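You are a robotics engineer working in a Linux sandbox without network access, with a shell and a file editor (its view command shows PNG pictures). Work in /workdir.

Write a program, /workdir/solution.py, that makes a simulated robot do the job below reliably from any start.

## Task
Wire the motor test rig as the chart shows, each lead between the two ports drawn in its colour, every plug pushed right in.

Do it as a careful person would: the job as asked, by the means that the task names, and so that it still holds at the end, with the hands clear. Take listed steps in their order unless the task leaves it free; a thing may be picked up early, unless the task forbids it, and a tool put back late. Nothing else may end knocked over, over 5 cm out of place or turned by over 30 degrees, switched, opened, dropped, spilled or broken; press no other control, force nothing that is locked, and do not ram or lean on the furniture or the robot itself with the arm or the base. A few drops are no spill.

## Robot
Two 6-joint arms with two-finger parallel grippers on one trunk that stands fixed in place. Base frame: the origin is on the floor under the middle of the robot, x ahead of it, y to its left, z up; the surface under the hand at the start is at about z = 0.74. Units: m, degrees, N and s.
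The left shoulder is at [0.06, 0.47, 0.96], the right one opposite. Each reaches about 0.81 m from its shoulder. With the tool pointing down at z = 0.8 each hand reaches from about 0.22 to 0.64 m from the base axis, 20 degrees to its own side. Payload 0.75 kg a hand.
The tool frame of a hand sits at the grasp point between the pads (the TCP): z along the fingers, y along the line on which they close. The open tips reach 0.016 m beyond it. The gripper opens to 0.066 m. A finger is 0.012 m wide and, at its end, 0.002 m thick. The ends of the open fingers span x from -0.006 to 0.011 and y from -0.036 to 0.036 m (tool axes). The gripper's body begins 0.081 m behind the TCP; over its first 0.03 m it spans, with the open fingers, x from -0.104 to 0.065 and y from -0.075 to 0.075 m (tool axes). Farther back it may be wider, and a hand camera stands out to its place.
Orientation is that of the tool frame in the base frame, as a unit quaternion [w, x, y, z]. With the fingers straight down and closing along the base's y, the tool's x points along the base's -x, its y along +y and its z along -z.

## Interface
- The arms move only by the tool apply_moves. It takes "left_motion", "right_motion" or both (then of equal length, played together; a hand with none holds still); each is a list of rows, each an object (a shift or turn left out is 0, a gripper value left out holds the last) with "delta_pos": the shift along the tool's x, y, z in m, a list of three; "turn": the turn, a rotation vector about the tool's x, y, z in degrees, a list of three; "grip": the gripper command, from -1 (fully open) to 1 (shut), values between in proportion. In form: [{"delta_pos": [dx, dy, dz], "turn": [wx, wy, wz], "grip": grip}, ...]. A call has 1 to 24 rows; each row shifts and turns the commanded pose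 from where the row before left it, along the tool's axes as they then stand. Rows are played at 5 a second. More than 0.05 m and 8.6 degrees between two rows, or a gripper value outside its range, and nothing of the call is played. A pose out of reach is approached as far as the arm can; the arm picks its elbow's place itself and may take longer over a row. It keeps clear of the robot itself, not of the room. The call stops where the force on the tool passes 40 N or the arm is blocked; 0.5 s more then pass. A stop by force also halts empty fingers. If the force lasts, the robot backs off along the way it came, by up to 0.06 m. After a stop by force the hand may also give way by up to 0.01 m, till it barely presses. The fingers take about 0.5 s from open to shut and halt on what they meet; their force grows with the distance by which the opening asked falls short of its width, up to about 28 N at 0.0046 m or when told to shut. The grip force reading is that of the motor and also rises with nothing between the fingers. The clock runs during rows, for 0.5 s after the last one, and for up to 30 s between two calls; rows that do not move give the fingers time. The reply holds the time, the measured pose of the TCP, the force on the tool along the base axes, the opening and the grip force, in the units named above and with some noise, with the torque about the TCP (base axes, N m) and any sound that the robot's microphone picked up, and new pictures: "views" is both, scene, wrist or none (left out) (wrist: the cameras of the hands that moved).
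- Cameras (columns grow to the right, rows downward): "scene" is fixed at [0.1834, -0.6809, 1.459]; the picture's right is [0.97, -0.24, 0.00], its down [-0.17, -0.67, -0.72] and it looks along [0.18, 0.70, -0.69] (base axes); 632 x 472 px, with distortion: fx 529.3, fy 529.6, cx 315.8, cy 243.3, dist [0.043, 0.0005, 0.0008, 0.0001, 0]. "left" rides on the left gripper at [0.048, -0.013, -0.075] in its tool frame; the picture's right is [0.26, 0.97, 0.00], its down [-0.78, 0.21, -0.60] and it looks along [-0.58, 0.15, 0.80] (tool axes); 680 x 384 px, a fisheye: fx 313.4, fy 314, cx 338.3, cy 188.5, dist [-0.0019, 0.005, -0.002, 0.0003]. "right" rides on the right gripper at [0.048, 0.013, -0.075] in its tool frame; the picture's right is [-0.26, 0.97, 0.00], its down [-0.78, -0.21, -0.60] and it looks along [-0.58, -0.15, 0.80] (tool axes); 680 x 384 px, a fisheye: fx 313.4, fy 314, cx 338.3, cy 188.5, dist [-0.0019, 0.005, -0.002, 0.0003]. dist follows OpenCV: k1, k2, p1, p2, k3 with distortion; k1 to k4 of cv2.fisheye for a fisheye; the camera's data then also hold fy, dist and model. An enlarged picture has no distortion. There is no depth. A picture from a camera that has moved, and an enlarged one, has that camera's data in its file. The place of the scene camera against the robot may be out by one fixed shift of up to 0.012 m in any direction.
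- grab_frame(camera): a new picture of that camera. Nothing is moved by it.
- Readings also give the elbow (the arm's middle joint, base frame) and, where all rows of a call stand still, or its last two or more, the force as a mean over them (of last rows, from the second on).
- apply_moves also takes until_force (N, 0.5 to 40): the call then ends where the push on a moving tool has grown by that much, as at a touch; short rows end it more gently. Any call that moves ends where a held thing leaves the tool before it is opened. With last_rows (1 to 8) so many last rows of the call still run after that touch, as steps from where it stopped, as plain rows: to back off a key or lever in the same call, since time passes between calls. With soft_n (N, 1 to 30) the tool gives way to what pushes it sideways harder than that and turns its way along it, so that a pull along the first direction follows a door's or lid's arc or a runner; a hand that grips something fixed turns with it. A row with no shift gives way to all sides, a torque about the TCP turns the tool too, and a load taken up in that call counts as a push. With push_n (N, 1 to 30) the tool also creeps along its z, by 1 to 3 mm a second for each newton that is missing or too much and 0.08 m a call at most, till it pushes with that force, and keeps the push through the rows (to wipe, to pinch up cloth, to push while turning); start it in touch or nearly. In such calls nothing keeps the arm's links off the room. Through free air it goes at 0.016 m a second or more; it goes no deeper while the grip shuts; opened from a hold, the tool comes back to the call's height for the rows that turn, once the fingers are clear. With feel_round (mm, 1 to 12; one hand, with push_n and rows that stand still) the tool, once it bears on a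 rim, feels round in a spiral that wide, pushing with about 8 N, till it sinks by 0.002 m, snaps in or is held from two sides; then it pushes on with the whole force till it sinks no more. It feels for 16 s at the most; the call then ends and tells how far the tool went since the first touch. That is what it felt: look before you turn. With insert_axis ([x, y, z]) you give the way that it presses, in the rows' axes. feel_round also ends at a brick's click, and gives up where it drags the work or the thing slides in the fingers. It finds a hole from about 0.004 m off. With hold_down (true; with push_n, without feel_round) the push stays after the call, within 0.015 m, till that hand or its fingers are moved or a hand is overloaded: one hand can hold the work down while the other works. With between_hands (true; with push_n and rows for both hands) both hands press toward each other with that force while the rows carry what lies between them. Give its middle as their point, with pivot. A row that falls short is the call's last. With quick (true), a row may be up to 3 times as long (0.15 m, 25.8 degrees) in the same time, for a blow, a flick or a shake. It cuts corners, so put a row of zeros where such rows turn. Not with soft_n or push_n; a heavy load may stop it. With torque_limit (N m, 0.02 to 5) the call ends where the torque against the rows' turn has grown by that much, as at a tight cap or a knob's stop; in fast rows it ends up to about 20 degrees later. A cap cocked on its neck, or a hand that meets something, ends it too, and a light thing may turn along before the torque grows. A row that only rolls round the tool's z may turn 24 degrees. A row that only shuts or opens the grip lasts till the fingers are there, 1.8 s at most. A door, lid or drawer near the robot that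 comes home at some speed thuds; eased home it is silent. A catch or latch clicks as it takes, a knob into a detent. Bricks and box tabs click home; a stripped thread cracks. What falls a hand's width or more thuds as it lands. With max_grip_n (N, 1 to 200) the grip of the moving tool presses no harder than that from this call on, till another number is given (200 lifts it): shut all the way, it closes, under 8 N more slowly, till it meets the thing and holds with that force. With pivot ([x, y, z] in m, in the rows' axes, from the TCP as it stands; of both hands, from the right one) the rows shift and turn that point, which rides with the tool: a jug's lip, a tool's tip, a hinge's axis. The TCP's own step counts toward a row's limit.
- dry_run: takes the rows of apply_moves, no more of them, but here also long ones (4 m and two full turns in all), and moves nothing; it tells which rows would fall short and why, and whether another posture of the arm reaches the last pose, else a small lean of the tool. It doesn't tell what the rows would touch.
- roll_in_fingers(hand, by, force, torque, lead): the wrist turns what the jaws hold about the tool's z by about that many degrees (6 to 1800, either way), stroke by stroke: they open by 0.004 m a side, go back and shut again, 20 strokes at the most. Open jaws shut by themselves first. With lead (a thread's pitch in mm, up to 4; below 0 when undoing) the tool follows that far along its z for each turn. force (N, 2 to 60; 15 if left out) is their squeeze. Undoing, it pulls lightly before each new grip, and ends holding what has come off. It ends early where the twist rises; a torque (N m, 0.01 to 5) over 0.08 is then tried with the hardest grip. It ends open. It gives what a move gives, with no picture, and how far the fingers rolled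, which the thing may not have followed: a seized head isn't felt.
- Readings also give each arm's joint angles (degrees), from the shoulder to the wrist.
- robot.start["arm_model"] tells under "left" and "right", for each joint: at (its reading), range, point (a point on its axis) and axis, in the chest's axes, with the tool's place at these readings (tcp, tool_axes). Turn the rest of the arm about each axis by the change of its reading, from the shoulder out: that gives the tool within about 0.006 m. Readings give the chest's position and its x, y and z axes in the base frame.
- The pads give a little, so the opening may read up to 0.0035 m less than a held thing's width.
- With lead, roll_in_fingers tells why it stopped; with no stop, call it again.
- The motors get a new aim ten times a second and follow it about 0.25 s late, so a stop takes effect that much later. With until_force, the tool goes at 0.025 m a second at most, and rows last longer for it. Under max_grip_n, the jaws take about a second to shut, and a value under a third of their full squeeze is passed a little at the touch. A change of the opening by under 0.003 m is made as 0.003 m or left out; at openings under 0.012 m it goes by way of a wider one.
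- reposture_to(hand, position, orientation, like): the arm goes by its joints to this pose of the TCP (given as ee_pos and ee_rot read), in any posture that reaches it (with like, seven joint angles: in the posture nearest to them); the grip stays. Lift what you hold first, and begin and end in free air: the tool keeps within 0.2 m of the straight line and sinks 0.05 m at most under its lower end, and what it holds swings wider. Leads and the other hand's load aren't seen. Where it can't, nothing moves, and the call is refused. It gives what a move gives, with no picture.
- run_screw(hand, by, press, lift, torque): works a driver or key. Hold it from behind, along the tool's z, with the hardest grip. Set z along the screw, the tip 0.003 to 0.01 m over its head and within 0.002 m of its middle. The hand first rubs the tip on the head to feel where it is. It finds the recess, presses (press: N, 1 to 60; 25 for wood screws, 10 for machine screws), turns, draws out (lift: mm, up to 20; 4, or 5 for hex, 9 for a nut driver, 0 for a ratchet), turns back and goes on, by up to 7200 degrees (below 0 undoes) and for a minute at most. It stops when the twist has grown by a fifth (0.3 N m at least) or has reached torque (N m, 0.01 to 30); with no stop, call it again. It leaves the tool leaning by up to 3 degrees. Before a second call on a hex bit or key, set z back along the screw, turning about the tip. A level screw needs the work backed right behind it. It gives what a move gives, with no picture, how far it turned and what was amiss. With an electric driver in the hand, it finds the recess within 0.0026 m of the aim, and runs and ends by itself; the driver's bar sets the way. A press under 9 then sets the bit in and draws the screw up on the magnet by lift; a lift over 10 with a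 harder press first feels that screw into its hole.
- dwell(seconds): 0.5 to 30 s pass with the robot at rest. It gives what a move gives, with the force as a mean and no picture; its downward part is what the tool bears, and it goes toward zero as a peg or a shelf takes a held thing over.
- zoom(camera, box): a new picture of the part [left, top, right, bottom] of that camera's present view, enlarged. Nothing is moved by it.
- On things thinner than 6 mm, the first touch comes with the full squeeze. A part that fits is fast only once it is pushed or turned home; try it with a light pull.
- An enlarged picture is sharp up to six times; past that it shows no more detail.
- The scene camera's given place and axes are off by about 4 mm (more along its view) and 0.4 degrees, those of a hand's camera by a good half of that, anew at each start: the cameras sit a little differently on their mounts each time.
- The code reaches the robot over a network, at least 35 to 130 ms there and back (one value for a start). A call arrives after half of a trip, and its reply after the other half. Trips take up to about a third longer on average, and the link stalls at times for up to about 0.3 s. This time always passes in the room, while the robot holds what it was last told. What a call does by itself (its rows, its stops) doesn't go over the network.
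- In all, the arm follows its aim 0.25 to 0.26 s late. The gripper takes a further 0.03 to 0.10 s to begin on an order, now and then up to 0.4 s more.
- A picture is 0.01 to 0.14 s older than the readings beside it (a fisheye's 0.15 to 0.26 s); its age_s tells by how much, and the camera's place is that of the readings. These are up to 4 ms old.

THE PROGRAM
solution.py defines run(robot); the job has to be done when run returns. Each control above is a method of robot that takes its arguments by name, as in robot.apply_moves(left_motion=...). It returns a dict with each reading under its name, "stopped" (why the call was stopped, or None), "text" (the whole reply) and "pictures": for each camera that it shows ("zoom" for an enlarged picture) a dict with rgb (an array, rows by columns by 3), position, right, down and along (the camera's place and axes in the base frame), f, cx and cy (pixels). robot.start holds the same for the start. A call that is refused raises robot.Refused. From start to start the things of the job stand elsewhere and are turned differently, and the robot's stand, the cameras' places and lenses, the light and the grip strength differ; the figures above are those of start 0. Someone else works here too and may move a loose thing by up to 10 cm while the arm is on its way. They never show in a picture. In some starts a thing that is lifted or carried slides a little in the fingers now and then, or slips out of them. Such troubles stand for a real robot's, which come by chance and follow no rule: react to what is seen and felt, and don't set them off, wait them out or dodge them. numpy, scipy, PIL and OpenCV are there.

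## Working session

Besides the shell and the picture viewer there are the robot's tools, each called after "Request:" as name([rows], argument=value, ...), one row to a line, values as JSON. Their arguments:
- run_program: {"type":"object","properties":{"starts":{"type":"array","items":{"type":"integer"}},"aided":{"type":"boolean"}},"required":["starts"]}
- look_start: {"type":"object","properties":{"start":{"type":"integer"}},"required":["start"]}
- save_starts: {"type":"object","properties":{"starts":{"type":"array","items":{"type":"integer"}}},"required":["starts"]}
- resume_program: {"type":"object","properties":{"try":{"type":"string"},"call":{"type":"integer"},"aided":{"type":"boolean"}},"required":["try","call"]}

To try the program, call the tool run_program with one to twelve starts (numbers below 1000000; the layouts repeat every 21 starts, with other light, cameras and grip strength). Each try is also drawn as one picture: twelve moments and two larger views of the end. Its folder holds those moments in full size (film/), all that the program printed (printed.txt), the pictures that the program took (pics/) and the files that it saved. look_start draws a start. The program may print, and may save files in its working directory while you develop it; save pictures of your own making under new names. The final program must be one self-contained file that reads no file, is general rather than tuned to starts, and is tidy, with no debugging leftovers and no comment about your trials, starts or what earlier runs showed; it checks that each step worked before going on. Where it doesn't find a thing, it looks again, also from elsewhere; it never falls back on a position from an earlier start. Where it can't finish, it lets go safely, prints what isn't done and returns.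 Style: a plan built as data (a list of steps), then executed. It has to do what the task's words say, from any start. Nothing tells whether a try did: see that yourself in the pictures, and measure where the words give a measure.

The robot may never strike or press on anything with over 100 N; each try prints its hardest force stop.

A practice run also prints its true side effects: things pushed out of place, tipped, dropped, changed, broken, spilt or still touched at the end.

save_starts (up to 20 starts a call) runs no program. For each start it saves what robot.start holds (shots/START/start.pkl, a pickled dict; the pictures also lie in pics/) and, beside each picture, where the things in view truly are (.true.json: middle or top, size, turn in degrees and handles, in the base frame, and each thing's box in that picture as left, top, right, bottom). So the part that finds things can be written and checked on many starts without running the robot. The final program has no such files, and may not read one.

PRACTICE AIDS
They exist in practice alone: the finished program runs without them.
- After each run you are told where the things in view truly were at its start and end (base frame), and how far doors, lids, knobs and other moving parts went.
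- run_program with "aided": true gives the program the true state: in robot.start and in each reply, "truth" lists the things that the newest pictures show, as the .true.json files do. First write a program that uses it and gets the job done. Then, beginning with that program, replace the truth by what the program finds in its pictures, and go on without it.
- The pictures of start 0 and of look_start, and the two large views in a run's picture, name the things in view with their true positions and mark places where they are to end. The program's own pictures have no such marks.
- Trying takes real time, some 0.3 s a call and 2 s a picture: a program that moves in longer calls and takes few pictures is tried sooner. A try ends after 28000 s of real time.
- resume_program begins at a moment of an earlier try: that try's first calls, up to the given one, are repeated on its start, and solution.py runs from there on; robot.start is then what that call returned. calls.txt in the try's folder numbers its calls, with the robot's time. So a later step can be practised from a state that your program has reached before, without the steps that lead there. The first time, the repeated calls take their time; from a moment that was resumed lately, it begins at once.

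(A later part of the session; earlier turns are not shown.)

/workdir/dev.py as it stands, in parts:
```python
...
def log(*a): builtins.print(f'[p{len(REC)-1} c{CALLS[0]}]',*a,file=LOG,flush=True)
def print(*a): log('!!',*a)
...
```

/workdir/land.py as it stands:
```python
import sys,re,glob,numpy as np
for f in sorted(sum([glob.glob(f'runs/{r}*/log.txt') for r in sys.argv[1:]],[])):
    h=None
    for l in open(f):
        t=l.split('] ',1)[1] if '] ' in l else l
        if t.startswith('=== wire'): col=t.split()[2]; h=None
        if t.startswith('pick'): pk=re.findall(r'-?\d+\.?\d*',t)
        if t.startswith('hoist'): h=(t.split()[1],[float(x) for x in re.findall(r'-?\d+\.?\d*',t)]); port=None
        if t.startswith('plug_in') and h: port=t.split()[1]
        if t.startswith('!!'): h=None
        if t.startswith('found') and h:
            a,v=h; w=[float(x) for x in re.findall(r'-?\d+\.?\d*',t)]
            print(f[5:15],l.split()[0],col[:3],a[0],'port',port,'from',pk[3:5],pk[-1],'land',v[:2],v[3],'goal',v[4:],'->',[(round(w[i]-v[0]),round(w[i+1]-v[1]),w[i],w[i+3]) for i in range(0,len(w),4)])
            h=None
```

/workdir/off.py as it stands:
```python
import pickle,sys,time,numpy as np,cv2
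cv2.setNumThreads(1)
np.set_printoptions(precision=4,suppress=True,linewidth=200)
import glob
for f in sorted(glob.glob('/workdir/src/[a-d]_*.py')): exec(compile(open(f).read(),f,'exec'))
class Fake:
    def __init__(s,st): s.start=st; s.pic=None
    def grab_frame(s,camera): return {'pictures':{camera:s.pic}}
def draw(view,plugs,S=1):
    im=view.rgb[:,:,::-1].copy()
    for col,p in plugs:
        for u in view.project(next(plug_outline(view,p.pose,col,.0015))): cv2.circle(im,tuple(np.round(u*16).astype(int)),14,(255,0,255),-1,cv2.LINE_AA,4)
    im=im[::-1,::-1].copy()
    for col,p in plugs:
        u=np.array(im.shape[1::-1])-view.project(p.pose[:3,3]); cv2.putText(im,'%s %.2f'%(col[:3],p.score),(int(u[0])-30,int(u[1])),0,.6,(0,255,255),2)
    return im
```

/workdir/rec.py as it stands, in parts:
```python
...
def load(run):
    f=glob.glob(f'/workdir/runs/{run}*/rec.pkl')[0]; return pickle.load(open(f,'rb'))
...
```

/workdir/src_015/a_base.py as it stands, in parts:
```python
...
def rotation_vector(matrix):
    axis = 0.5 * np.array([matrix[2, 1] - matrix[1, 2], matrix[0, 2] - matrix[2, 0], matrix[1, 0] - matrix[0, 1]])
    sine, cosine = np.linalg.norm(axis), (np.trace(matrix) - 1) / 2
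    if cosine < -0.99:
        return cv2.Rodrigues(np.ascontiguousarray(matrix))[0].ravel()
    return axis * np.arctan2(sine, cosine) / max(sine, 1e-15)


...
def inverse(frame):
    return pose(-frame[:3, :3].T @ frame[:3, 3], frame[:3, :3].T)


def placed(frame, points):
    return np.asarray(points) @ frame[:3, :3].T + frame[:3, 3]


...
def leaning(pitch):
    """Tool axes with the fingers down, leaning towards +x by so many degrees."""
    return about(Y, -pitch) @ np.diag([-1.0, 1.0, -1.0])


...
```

```bash
cd /workdir && python3 summ.py 016 500; python3 land.py 016 | cut -c5-; cat > ends.py <<'E'
import sys,glob,cv2
from plot import grid as G
ims=[]
for f in sorted(glob.glob(f'runs/{sys.argv[1]}*/end.png')):
    im=cv2.imread(f); im=cv2.resize(im,(600,450),interpolation=cv2.INTER_AREA); cv2.putText(im,f.split('/')[1],(5,20),0,.6,(0,255,255),2); ims.append(im)
G(ims,3,'v/a.png')
E
python3 ends.py 016
```

```text
016_start0 end 759.0 s, 164 pics, 487 calls seated 12
   whi: s1 *13 gone@37x2 AFRESH@53 pop@56 *13x2 | gre: *16 *13 | yel: *13 s2 *13 | bla: *13 *16 | red: *13x2 | blu: *16x2 | gre: !! All leads are wired as the chart shows.@164
016_start1 end 792.1 s, 158 pics, 489 calls seated 12
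   bla: *13 *16 | whi: *13 *16 | gre: *16x2 | yel: *13 s5 *16 | red: *16x2 | blu: *19 M@135 *16 | gre: !! All leads are wired as the chart shows.@158
016_start2 end 715.8 s, 145 pics, 460 calls seated 12
   bla: *13 *16 | whi: *13 *16 | gre: *16x2 | yel: P@76 *13 *19 | red: cl13.0@103 *13 *22 | blu: *13 *16 | gre: !! All leads are wired as the chart shows.@145
016_start7 end 1277.7 s, 220 pics, 762 calls seated 12
   bla: *16x2 | whi: P@36x5 s1 P@61 s1 s5 bad@70 s4 *13 gone@81 AFRESH@82 pop@85 bad@86 *13 *16 | gre: *16 cl0.0@115 s2 F40@118 AFRESH@119 pop@122 *13 cl0.0@129 *16 | yel: *13 M@147x3 *13 | red: *13x2 | blu: *16 s5 nbtw@198 *25 | gre: !! All leads are wired as the chart shows.@220
016_start8 end 653.9 s, 134 pics, 415 calls seated 12
   bla: *13x2 | whi: *13 s5 *13 | gre: *13 *16 | yel: *13 *16 | red: *13x2 | blu: *19 *16 | gre: !! All leads are wired as the chart shows.@134
016_start9 end 849.6 s, 175 pics, 548 calls seated 12
   bla: *13 *16 | whi: NOIN@56 *13x2 | gre: *16x2 | yel: *16 NOLINE@108 AFRESH@118 pop@121 *16 s2 *16 | red: *13x2 | blu: *16 *22 | gre: !! All leads are wired as the chart shows.@175
start0 [p36 whi r port 5 from ['403.8', '-224.5'] -25 land [325.0, 12.5] 45.0 goal [481.0, -5.2] -> [(-40, 220, 284.8, 15.0)]
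start0 [p61 whi r port 5 from ['281.2', '232.1'] 19 land [325.0, 12.5] 45.0 goal [480.6, -5.8] -> [(-15, 37, 310.1, 37.0)]
start0 [p80 gre r port 10 from ['384.1', '-95.3'] -18 land [325.0, -71.1] 45.0 goal [483.2, -221.1] -> [(13, -4, 338.3, 59.0)]
start0 [p97 yel l port 6 from ['400.4', '166.8'] 1 land [312.5, -12.5] -45.0 goal [481.4, -38.9] -> [(19, 52, 331.6, 44.0)]
start0 [p113 bla l port 1 from ['381.2', '102.8'] -17 land [312.5, 93.2] -45.0 goal [478.8, 230.6] -> [(-2, 9, 310.0, -68.0)]
start0 [p130 red l port 3 from ['377.1', '272.9'] 16 land [312.5, 222.1] 45.0 goal [480.1, 59.6] -> [(-6, 2, 306.2, 70.0)]
start0 [p146 blu r port 11 from ['372.4', '-338.2'] -14 land [312.5, -66.5] 45.0 goal [482.4, -254.0] -> [(-17, 25, 295.7, 82.0)]
start1 [p33 bla l port 4 from ['408.6', '164.'] -28 land [407.4, 373.2] 45.0 goal [537.4, 173.2] -> [(-27, -69, 380.2, 50.0)]
start1 [p51 whi l port 2 from ['474.', '-2.9'] -16 land [407.4, 143.9] -45.0 goal [537.1, 281.4] -> [(-31, -1, 376.8, -63.0)]
start1 [p70 gre l port 8 from ['429.9', '84.7'] -5 land [370.0, -12.5] -45.0 goal [537.7, 40.8] -> [(73, -34, 442.9, -35.0)]
start1 [p87 yel l port 6 from ['471.4', '259.8'] -1 land [407.0, -12.5] -45.0 goal [537.0, 106.6] -> [(40, 27, 447.4, -75.0)]
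start1 [p107 red l port 0 from ['585.', '550.3'] 8 land [406.9, 291.8] -45.0 goal [536.5, 416.8] -> [(-35, -23, 372.0, -68.0)]
start1 [p135 blu r port 11 from ['568.3', '-249.9'] 8 land [406.8, -25.0] 45.0 goal [537.4, -107.1] -> [(-6, 7, 400.9, 55.0)]
start2 [p32 bla l port 4 from ['403.6', '63.3'] -36 land [370.2, 122.2] 45.0 goal [537.7, 22.3] -> [(-21, -18, 349.6, 52.0)]
start2 [p49 whi r port 5 from ['419.6', '-190.5'] 33 land [369.0, 12.5] 45.0 goal [536.4, -9.6] -> [(-23, -64, 346.1, -102.0)]
start2 [p68 gre r port 10 from ['491.', '-114.4'] 4 land [369.6, -74.4] 45.0 goal [538.0, -224.2] -> [(38, 50, 408.0, 62.0)]
start2 [p81 yel l port None from ['429.1', '83.5'] -29 land [369.4, -12.5] -45.0 goal [319.4, 87.5] -> [(-36, 54, 333.3, -34.0), (-48, 100, 321.4, 4.0)]
start2 [p92 yel r port 6 from ['321.4', '87.7'] 4 land [407.0, -166.7] -45.0 goal [537.1, -41.4] -> [(-100, 119, 306.8, 109.0)]
start2 [p113 red l port 3 from ['385.9', '232.6'] 2 land [369.6, 195.1] 45.0 goal [536.7, 57.6] -> [(-35, 16, 334.3, 99.0)]
start2 [p128 blu r port 7 from ['464.3', '-275.5'] 10 land [369.3, -249.3] -45.0 goal [537.0, -74.3] -> [(-23, -18, 346.2, -80.0)]
start7 [p29 bla l port 1 from ['444.2', '158.'] 26 land [407.0, 152.7] -45.0 goal [535.6, 327.0] -> [(-23, 4, 384.1, -62.0)]
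start7 [p41 whi r port None from ['486.4', '-100.6'] 2 land [406.6, -50.0] 45.0 goal [344.1, -150.0] -> [(-59, -96, 347.8, 1.0)]
start7 [p46 whi r port None from ['347.8', '-145.8'] 1 land [406.2, -50.0] 45.0 goal [343.7, -150.0] -> [(-73, -20, 333.2, 44.0), (-63, -98, 343.2, -6.0)]
start7 [p51 whi r port None from ['333.2', '-70.1'] 44 land [406.4, -50.0] 45.0 goal [343.9, -150.0] -> [(-58, -85, 348.8, -5.0)]
start7 [p56 whi r port None from ['348.8', '-134.7'] -5 land [406.4, -50.0] 45.0 goal [356.4, -150.0] -> [(-50, -98, 356.8, -5.0), (-50, -39, 356.2, 39.0)]
start7 [p61 whi r port None from ['356.2', '-88.6'] 39 land [406.3, -50.0] 45.0 goal [343.8, -150.0] -> [(-63, -99, 343.3, 5.0)]
start7 [p66 whi r port None from ['343.3', '-149.4'] 5 land [406.3, -50.0] 45.0 goal [343.8, -150.0] -> [(-49, 65, 357.5, 64.0)]
start7 [p80 whi l port 2 from ['343.1', '101.5'] -43 land [406.2, 131.9] -45.0 goal [535.4, 231.9] -> [(-68, -2, 338.2, -63.0)]
start7 [p96 whi l port 5 from ['393.8', '115.4'] -2 land [406.5, 202.7] 45.0 goal [536.3, 90.2] -> [(-60, -39, 346.4, 123.0)]
start7 [p113 gre l port 8 from ['422.8', '67.1'] 3 land [368.9, -12.5] -45.0 goal [536.9, -8.7] -> [(124, 35, 493.3, 47.0)]
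start7 [p127 gre l port 8 from ['495.4', '21.7'] 56 land [368.9, -12.5] -45.0 goal [536.9, -8.2] -> [(133, -12, 502.3, 22.0)]
start7 [p147 yel l port 6 from ['466.5', '229.8'] -16 land [368.9, -0.0] -45.0 goal [536.6, 57.8] -> [(14, -17, 383.2, -77.0)]
start7 [p179 red l port 3 from ['428.4', '344.2'] 23 land [369.2, 319.7] 45.0 goal [536.1, 157.2] -> [(-29, 5, 339.8, 77.0)]
start7 [p196 blu r port 11 from ['392.6', '-160.'] 37 land [369.3, 18.7] 45.0 goal [538.4, -156.3] -> [(4, -51, 373.2, 53.0)]
start8 [p29 bla l port 1 from ['404.3', '113.7'] 28 land [350.0, 85.3] -45.0 goal [485.8, 272.2] -> [(14, 12, 364.0, -58.0)]
start8 [p49 whi r port 5 from ['429.', '-174.3'] 5 land [312.5, 12.5] 45.0 goal [485.0, 34.4] -> [(22, -47, 334.4, -50.0)]
start8 [p66 gre r port 10 from ['403.9', '-67.3'] 14 land [325.0, -29.9] 45.0 goal [485.0, -179.7] -> [(14, -8, 339.2, 60.0)]
start8 [p82 yel l port 6 from ['390.2', '212.'] 15 land [312.5, -12.5] -45.0 goal [485.8, 2.1] -> [(13, -54, 325.2, -69.0)]
start8 [p99 red l port 3 from ['423.9', '372.'] -34 land [312.5, 264.1] 45.0 goal [486.3, 101.6] -> [(24, 8, 336.1, 64.0)]
start8 [p116 blu r port 11 from ['371.1', '-307.7'] -23 land [312.5, 0.3] 45.0 goal [485.1, -212.3] -> [(-10, -6, 302.7, 80.0)]
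start9 [p29 bla l port 4 from ['412.5', '96.1'] -24 land [350.0, 184.6] 45.0 goal [488.3, 71.8] -> [(15, 37, 365.4, 50.0)]
start9 [p66 whi l port 5 from ['317.8', '28.7'] -2 land [362.5, 174.5] 45.0 goal [488.1, 37.1] -> [(-14, 20, 348.9, 62.0)]
start9 [p81 gre r port 10 from ['410.4', '-79.'] -6 land [325.0, -27.5] 45.0 goal [488.5, -177.5] -> [(20, -8, 345.5, 58.0)]
start9 [p97 yel l port 6 from ['436.7', '299.2'] 5 land [312.5, -12.5] -45.0 goal [487.7, 4.4] -> [(-10, 108, 302.0, 113.0)]
start9 [p126 yel r port 6 from ['302.', '95.7'] 113 land [350.0, -120.6] -45.0 goal [487.3, 4.3] -> [(-12, 56, 338.0, 90.0)]
start9 [p142 red l port 3 from ['431.2', '350.5'] -6 land [312.5, 253.2] 45.0 goal [487.2, 103.2] -> [(18, 13, 330.2, 65.0)]
start9 [p158 blu r port 7 from ['361.', '-242.6'] 39 land [312.5, -216.5] -45.0 goal [486.8, -28.9] -> [(22, -10, 334.7, -64.0)]
```

View /workdir/v/a.png

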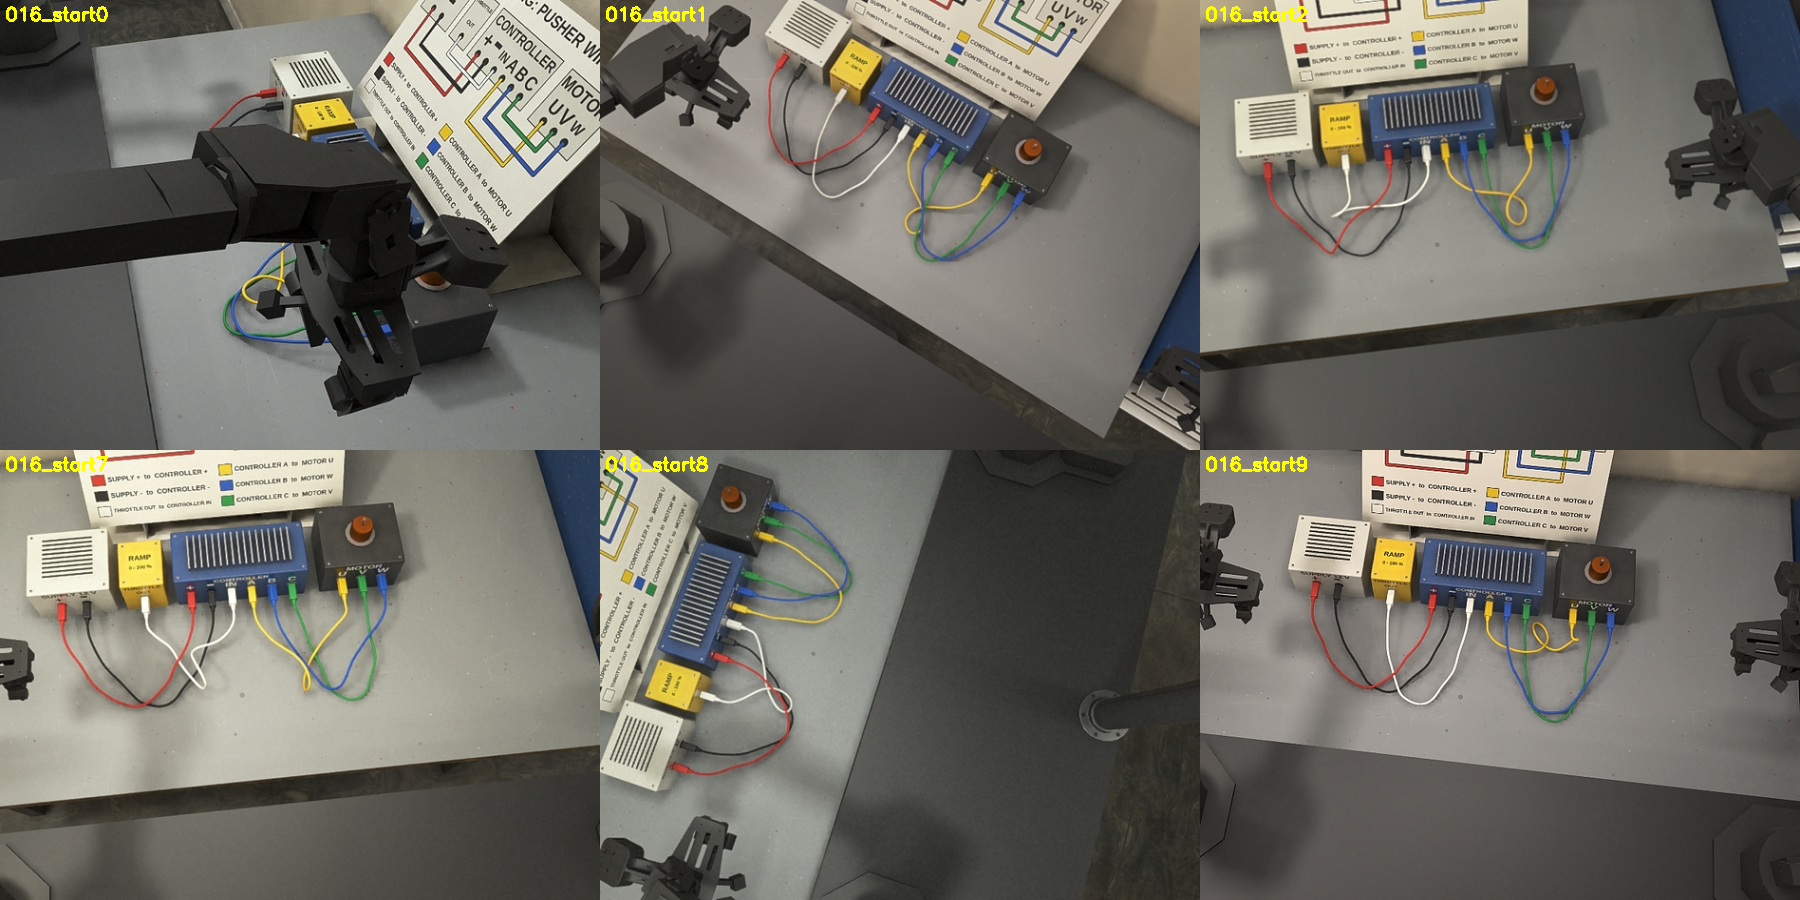

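```bash
cd /workdir && cat > seg.py <<'E'
import sys,re
run,a,b=sys.argv[1],int(sys.argv[2]),int(sys.argv[3])
for l in open(f'runs/{run}/log.txt'):
    m=re.match(r'\[p(-?\d+)',l)
    if m and a<=int(m[1])<=b and (len(sys.argv)>4 or not('  push' in l or 'lined' in l)): print(l.rstrip()[:150])
E
python3 seg.py 016_start7 113 133; python3 rec.py 016_start7 4 .5 113:119,127:131
```

```text
[p113 c393] found [493.3  22.1 744.8] 47;
[p113 c393] pick right 25 0 0.8 [493.3  22.1 744.8] 47
[p115 c401] !! green lead: the fingers closed to 0.0 mm on the green plug
[p116 c407] found [495.4  21.7 744.2] 56;
[p116 c407] pick right 30 0 0.4 [495.4  21.7 744.2] 56
[p117 c410]  style 2
[p118 c416] !! green lead: the right arm was stopped: stopped in row 1 (right hand): the force on the tool passed its limit at 40 N (the readings are 
[p119 c424] found [496.   22.2 744.2] 56;
[p119 c424] start_afresh
[p121 c428]  inspect [ 0.3  0.1 -0.4] 0.74 port 8 [7]
[p122 c436] heard pop
[p122 c438] hoist left [368.9 -12.5 746. ] -45 [536.9  -8.2]
[p122 c441] plug_in 8
[p125 c452]  inspect [ 0.2  0.  -0.4] 0.64 port 8 [7]
[p127 c457] found [502.3 -24.2 744.9] 22;
[p127 c457] pick right 30 0 -0.2 [502.3 -24.2 744.9] 22
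[p129 c465] !! green lead: the fingers closed to 0.0 mm on the green plug
[p130 c470] found [517.3 -54.1 745. ] -7;
[p130 c470] pick right 30 0 0.2 [517.3 -54.1 745. ] -7
[p133 c480]  hold [ 3.1 -0.  13.8] [-0.  30.3 -0.2] 0.0108 0.80
[p133 c480] plug_in 10
```

View /workdir/v/a.png

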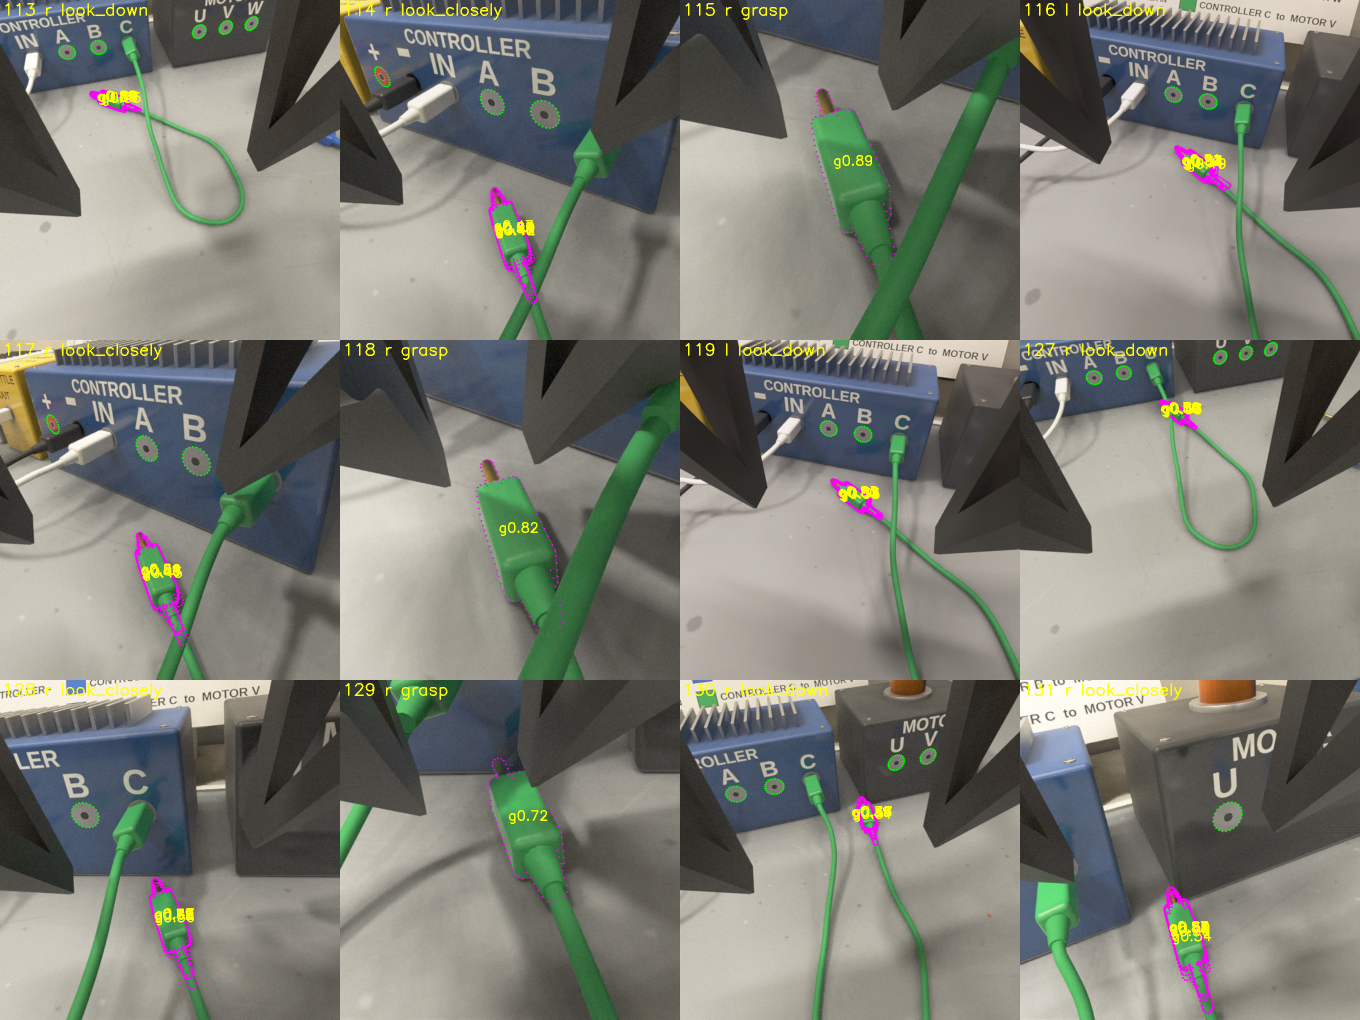

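```bash
cd /workdir && python3 seg.py 016_start9 37 58 v;  python3 seg.py 016_start9 97 110 v; python3 rec.py 016_start9 4 .5 48:55,100:103
```

```text
[p37 c105] pick right 25 0 0.9 [ 383.  -168.2  745.2] 1
[p40 c114]  hold [ 0.6 -0.1 14.5] [ 0.2 25.   0. ] 0.0107 0.82
[p40 c114] hoist right [350.   12.5 746. ] 45 [487.7  37.2]
[p40 c117] plug_in 5
[p43 c124]  lined tip [-2.2 -0.2  0.9] rot [18.2 -0.3  0.4] F [-6. -8.  3.]  [ 0.8 -0.  14.1] [ 0.2 25.1  0. ] 0.87 [5]
[p43 c125]   push 3 tip [ 1.   3.8 -0.5] rot [18.5  0.5  0.1] F [-17. -14.   4.]
[p50 c140]  lined tip [-3.8 -0.4 -0.9] rot [17.9  0.4  0.2] F [-5. -8.  1.]  [ 0.7 -0.  14.2] [ 0.  25.4  0.2] 0.82 []
[p50 c141]   push 3 tip [1.7 2.1 1.3] rot [18.   0.6 -0.1] F [-17. -13.   2.]
[p56 c154]  lined tip [-2.6 -0.2  0.9] rot [17.8 -0.1 -0.1] F [ 3.  6. -3.]  [ 0.7 -0.  14.3] [-0.  25.   0.2] 0.87 [5]
[p56 c155]   push 3 tip [1.9 1.9 0.5] rot [18.   0.4  0.1] F [-16. -14.   2.]
[p56 c156] !! white lead: the white plug does not go in
[p56 c156] lay_down [312.5  37.5 746. ] 0
[p57 c163] found [317.8  28.7 744.8] -2;
[p58 c165] pick left 25 0 -0.1 [317.8  28.7 744.8] -2
[p97 c300] found [302.   95.7 745.8] 113;
[p97 c300] pick right 25 0 -0.0 [302.   95.7 745.8] 113
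[p100 c310]  hold [ 4.2 -0.2 14.1] [ 0.3 24.2  0.9] 0.011 0.85
[p100 c310] plug_in 9
[p108 c327] !! yellow lead: the yellow plug cannot be lined up
[p108 c328] lay_down [300.  -0. 746.] 0
```

View /workdir/v/a.png

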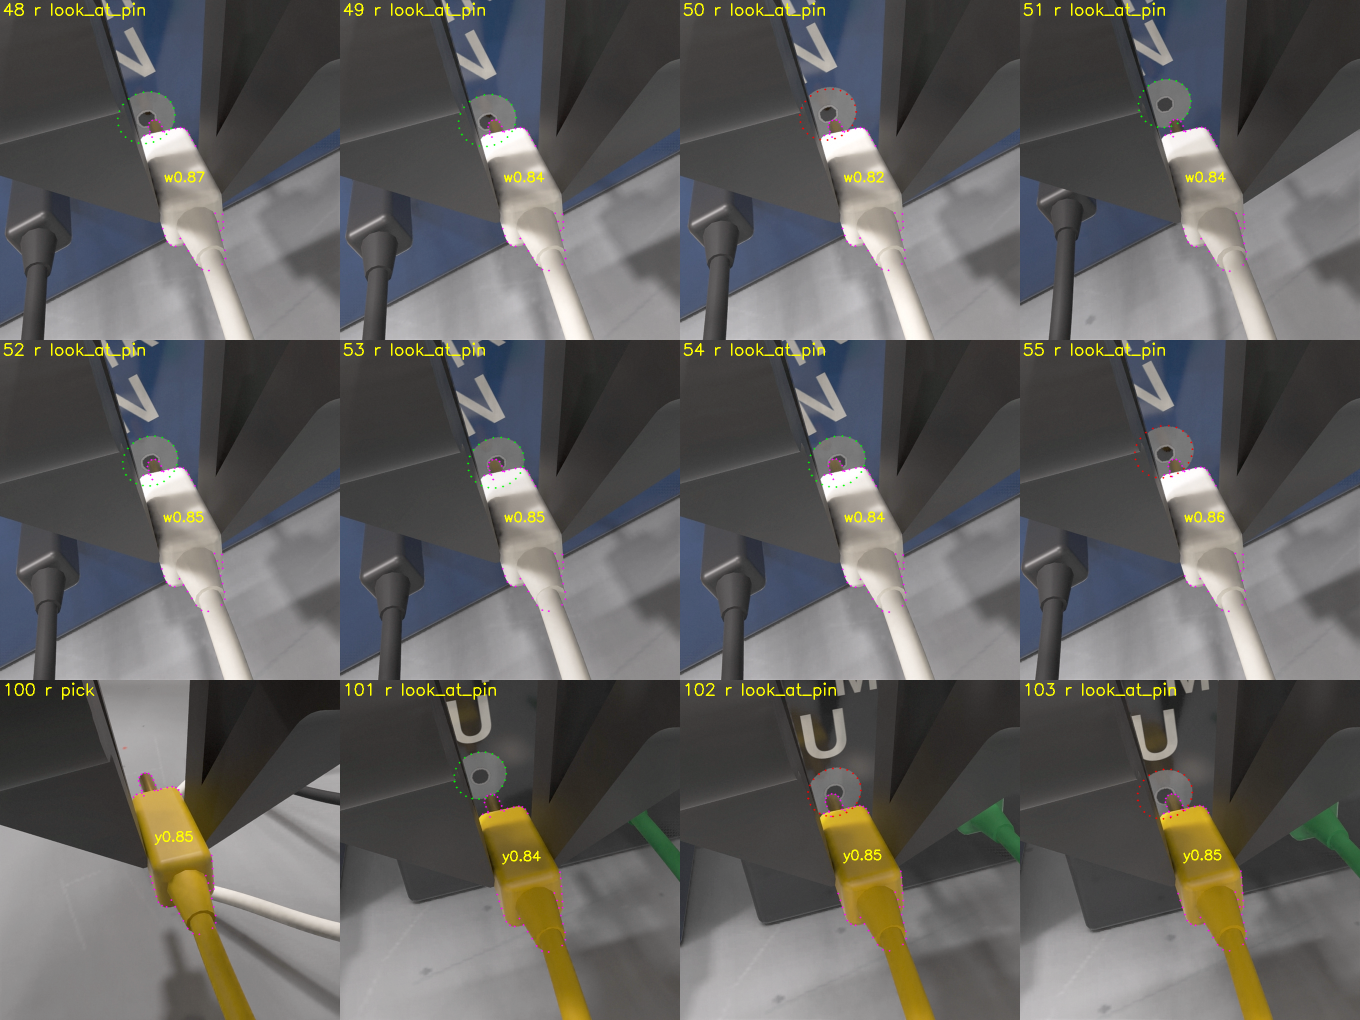

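```bash
cd /workdir && python3 seg.py 016_start0 20 58;  python3 seg.py 016_start7 66 88 ; python3 rec.py 016_start0 4 .5 21:24,35:42
```

```text
[p20 c49] red [378.1 271.5 744.8] 17; [362.8 323.8 744.7] 17;
[p20 c49] black [382.  100.9 744.2] -16;
[p20 c49] white [ 403.3 -224.6  745.2] -25; [ 427.5 -175.8  744.9] -24;
[p20 c49] yellow [400.3 165.3 745.3] 2; [420.6 217.5 744.9] 1;
[p20 c49] green [385.1 -95.  744.4] -14; [399.2 -43.  744.2] -15;
[p20 c49] blue [ 373.4 -337.   745. ] -13; [ 385.7 -285.7  744.5] -13;
[p20 c49] === wire white
[p21 c51] found [ 403.8 -224.5  744.6] -25; [ 426.2 -175.1  745.1] -25;
[p22 c53] pick right 25 0 -0.1 [ 403.8 -224.5  744.6] -25
[p23 c55]  style 1
[p25 c63]  hold [-2.8 -0.  17. ] [ 0.  24.2 -1.2] 0.0109 0.79
[p25 c63] hoist right [325.   12.5 746. ] 45 [481.   -5.2]
[p25 c66] plug_in 5
[p29 c79]  inspect [ 0.4 -0.1 -0.5] 0.73 port 5 [4, 6, 7]
[p36 c94] found [284.8 233.  746. ] 15;
[p36 c94] pick left 15 0 0.1 [284.8 233.  746. ] 15
[p37 c96] !! white lead: the white plug is not where it was seen
[p43 c108] found [281.2 232.1 750.1] 19;
[p43 c108] pick left 20 0 0.1 [281.2 232.1 750.1] 19
[p44 c110] !! white lead: the white plug is not where it was seen
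[p53 c128] found
[p53 c128] start_afresh
[p55 c133]  inspect [ 0.3 -0.  -0.4] 0.74 port 5 [4, 6]
[p56 c141] heard pop
[p56 c143] hoist right [325.   12.5 746. ] 45 [480.6  -5.8]
[p56 c146] plug_in 5
[p66 c225] found [357.5  14.7 747.2] 64;
[p67 c228] pick left 15 -8 1.5 [357.5  14.7 747.2] 64
[p68 c230]  style 5
[p70 c238]  hold [10.3  0.1 11.7] [ 0.6 13.8 -1. ] 0.0109 0.82
[p70 c238] hoist left [393.7 119.1 746. ] -45 [535. 232.]
[p70 c241] plug_in 2
[p70 c241] !! white lead: the white plug sits badly in the fingers
[p70 c241] lay_down [356.2 119.1 746. ] 0
[p71 c247] found [343.1 101.5 745. ] -43;
[p72 c249] pick left 15 0 0.1 [343.1 101.5 745. ] -43
[p73 c251]  style 4
[p75 c259]  hold [-4.5  0.4 18.3] [-0.4 12.2 -0.2] 0.0108 0.82
[p75 c259] hoist left [406.2 131.9 746. ] -45 [535.4 231.9]
[p75 c262] plug_in 2
[p79 c275]  inspect [-0.7 -0.1 -0.2] 0.75 port 2 [2]
[p80 c277] found [338.2 129.9 745.9] -63;
[p80 c277] pick left 20 0 0.5 [338.2 129.9 745.9] -63
[p81 c279] !! white lead: the white plug is not where it was seen
[p82 c281] found [339.6 130.7 746.4] -65;
[p82 c281] start_afresh
[p84 c285]  inspect [-0.7 -0.1 -0.1] 0.75 port 2 [2]
[p85 c293] heard pop
[p85 c295] hoist left [406.4 119.3 746. ] -45 [535.4 231.8]
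[p85 c298] plug_in 2
[p86 c301] !! white lead: the white plug sits badly in the fingers
[p86 c301] lay_down [393.9 119.3 746. ] 0
[p87 c307] found [335.6 159.7 748.5] 57; [393.8 115.4 745.1] -2;
[p88 c309] pick left 25 0 -0.0 [393.8 115.4 745.1] -2
```

View /workdir/v/a.png

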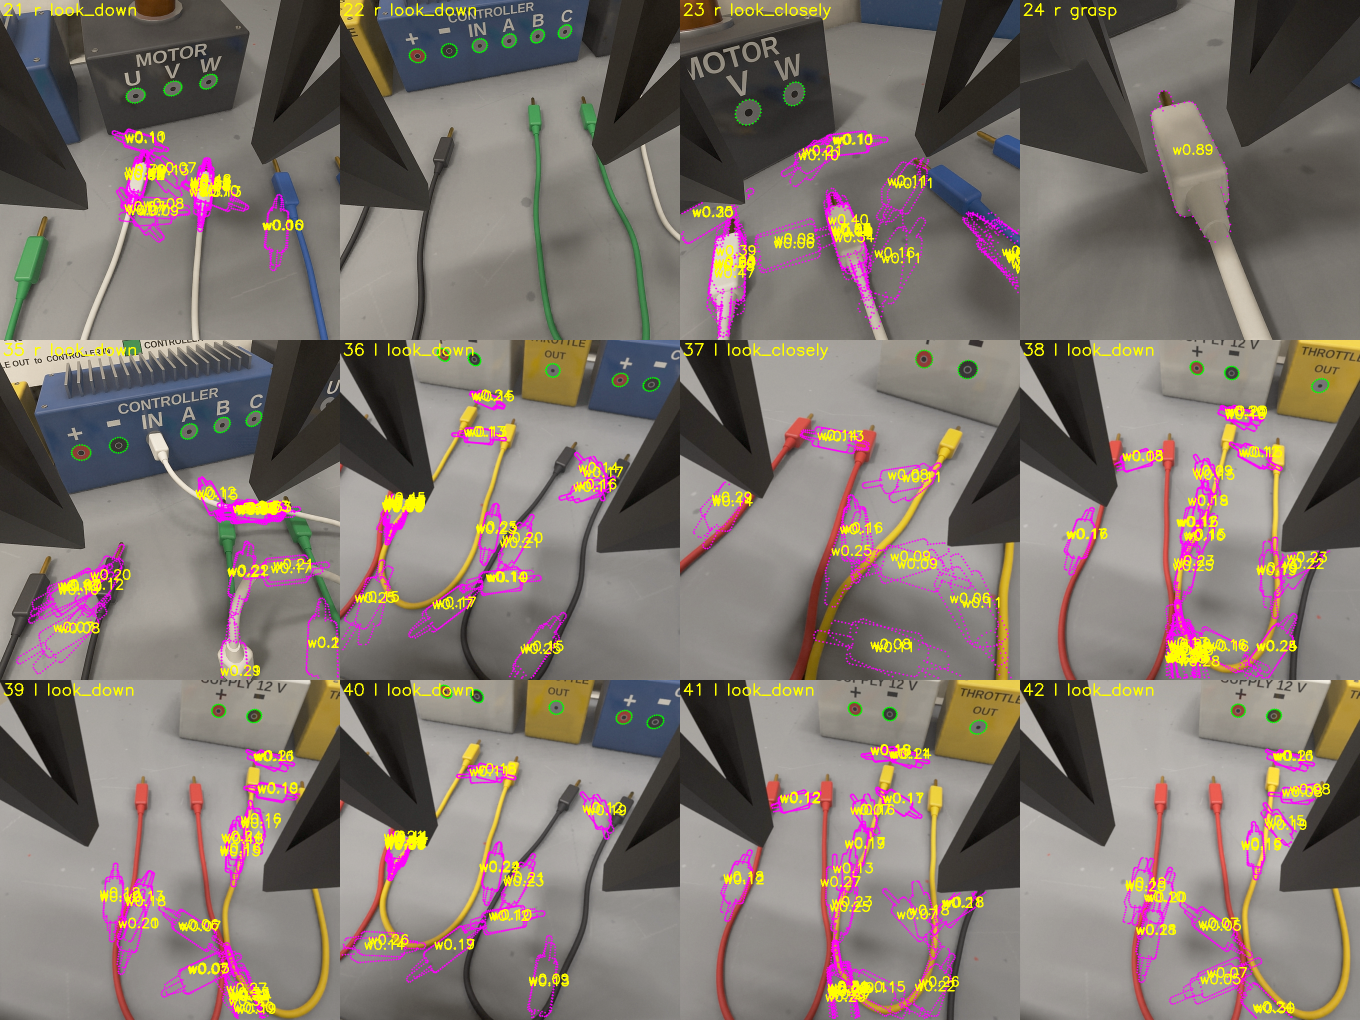

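```bash
cd /workdir && cat > t5.py <<'E'
from rec import *
for run,idx in (('016_start7',[85,86,122,123]),('016_start0',[56,57]),('016_start9',[121,122]),('015_start4',[46,47,50])):
  st,R,M=load(run)
  for i in idx:
    r=R[i]; f=max(r['fits'],key=lambda f:f[5]); h=inverse(f[1])@f[4]
    print(run,i,r['by'],(h[:3,3]*1000).round(1),np.degrees(rotation_vector(h[:3,:3]@leaning(0).T)).round(1),round(f[5],2),(placed(inverse(h),[.003,0,.0125])*1000).round(1))
E
python3 t5.py; python3 seg.py 016_start7 85 85 v;python3 seg.py 016_start7 196 206 v; python3 rec.py 016_start7 4 .5 80:83,85,86,197,198,145,147,152,157; python3 seg.py 016_start7 147 168
```

```text
016_start7 85 grasp [ 7.7  0.3 25.3] [ 2.8 20.4 -0.5] 0.78 [-0.1 -1.  13.6]
016_start7 86 look_at_pin [-0.1  0.2 12.6] [ 0.2  1.6 -0.2] 0.8 [-3.1 -0.2 -0. ]
016_start7 122 grasp [ 4.3  6.  25.3] [-12.2  20.    2. ] 0.77 [-3.2 -3.2 13.5]
016_start7 123 look_at_pin [ 1.   0.1 12.5] [-0.2 14.7 -0.5] 0.73 [-2.  -0.  -0.6]
016_start0 56 grasp [ 6.  -2.3 25.3] [ 4.5 19.7 -1. ] 0.75 [-1.5  1.2 13.2]
016_start0 57 look_at_pin [ 0.9 -0.1 13.2] [ 0.1 13.   0.7] 0.79 [-2.2  0.1  0.2]
016_start9 121 grasp [ 4.5 -2.  25.1] [14.9 19.9 -3.2] 0.66 [-2.9 -1.3 12.5]
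016_start9 122 look_at_pin [ 1.7  0.2 13.1] [ 0.3 12.3  1.1] 0.73 [-1.4 -0.2  0.3]
015_start4 46 grasp [ 5.8  0.6 24.3] [-1.7 18.2  0.8] 0.48 [-1.  -0.2 12.1]
015_start4 47 look_at_pin [ 0.9  0.1 11.5] [-0.2 11.8 -1.5] 0.7 [-1.9 -0.  -1.5]
015_start4 50 look_at_pin [ 0.4  0.3 13.6] [-0.7  0.8 -0.1] 0.87 [-2.6 -0.3  1. ]
[p85 c291]   push 10 tip [10.7 -0.1 -0.9] rot [0.  0.1 0.3] F [15. -5. -0.]
[p85 c292]   push 14 tip [ 5.9 -0.1 -5.4] rot [0.5 1.2 0.8] F [ 8. -0.  4.]
[p85 c293] heard pop
[p85 c293]   push 18 tip [ -8.3  -5.6 -22.9] rot [ 1.1  3.4 -0.5] F [ 6. -5. -1.] pop
[p85 c294]   push 0 tip [-10.5  -4.9 -23.9] rot [ 1.2  3.7 -0.4] F [ 3. -4.  0.]
[p85 c295] hoist left [406.4 119.3 746. ] -45 [535.4 231.8]
[p85 c298] plug_in 2
[p196 c690] found [373.2 -32.4 747. ] 53;
[p196 c690] pick right 30 0 1.0 [373.2 -32.4 747. ] 53
[p197 c693]  style 5
[p198 c696] !! blue lead: the blue plug is not between the fingers
[p199 c700] found [362.3 -29.3 743.7] 97;
[p199 c700] pick right 30 0 1.0 [362.3 -29.3 743.7] 97
[p202 c709]  hold [ 3.5 -0.2 15.2] [ 0.2 30.2  0.3] 0.0108 0.74
[p202 c709] plug_in 7
[p147 c526] found [383.2 -17.2 744. ] -77;
[p147 c526] move_over
[p148 c528] pick left 20 0 0.0 [383.2 -17.2 744. ] -77
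[p151 c537]  hold [ 1.1  0.2 14.6] [-0.  20.   0.3] 0.0108 0.79
[p151 c537] lay_down [331.5  -0.  746. ] 0
[p152 c543] found [337.9  -7.2 743.9] -78;
[p152 c543] move_over
[p153 c545] pick left 20 0 0.0 [337.9  -7.2 743.9] -78
[p156 c554]  hold [ 2.8  0.1 16.1] [ 0.4 19.5  0.3] 0.0109 0.78
[p156 c554] lay_down [369.   12.5 746. ] 15
[p157 c560] found [377.3   0.6 744.5] -57;
[p157 c560] move_over
[p158 c562] pick left 20 0 0.0 [377.3   0.6 744.5] -57
[p161 c572]  hold [ 3.8  0.3 16.1] [-0.6 20.2 -0.3] 0.0109 0.82
[p161 c572] lay_down [306.4  -0.  746. ] 0
[p162 c578] found [312.6 -10.1 743.9] -73;
[p162 c578] pick right 20 0 1.2 [312.6 -10.1 743.9] -73
[p165 c588]  hold [ 1.8 -0.2 16.2] [ 0.5 20.1  0.1] 0.0109 0.76
[p165 c588] plug_in 9
```

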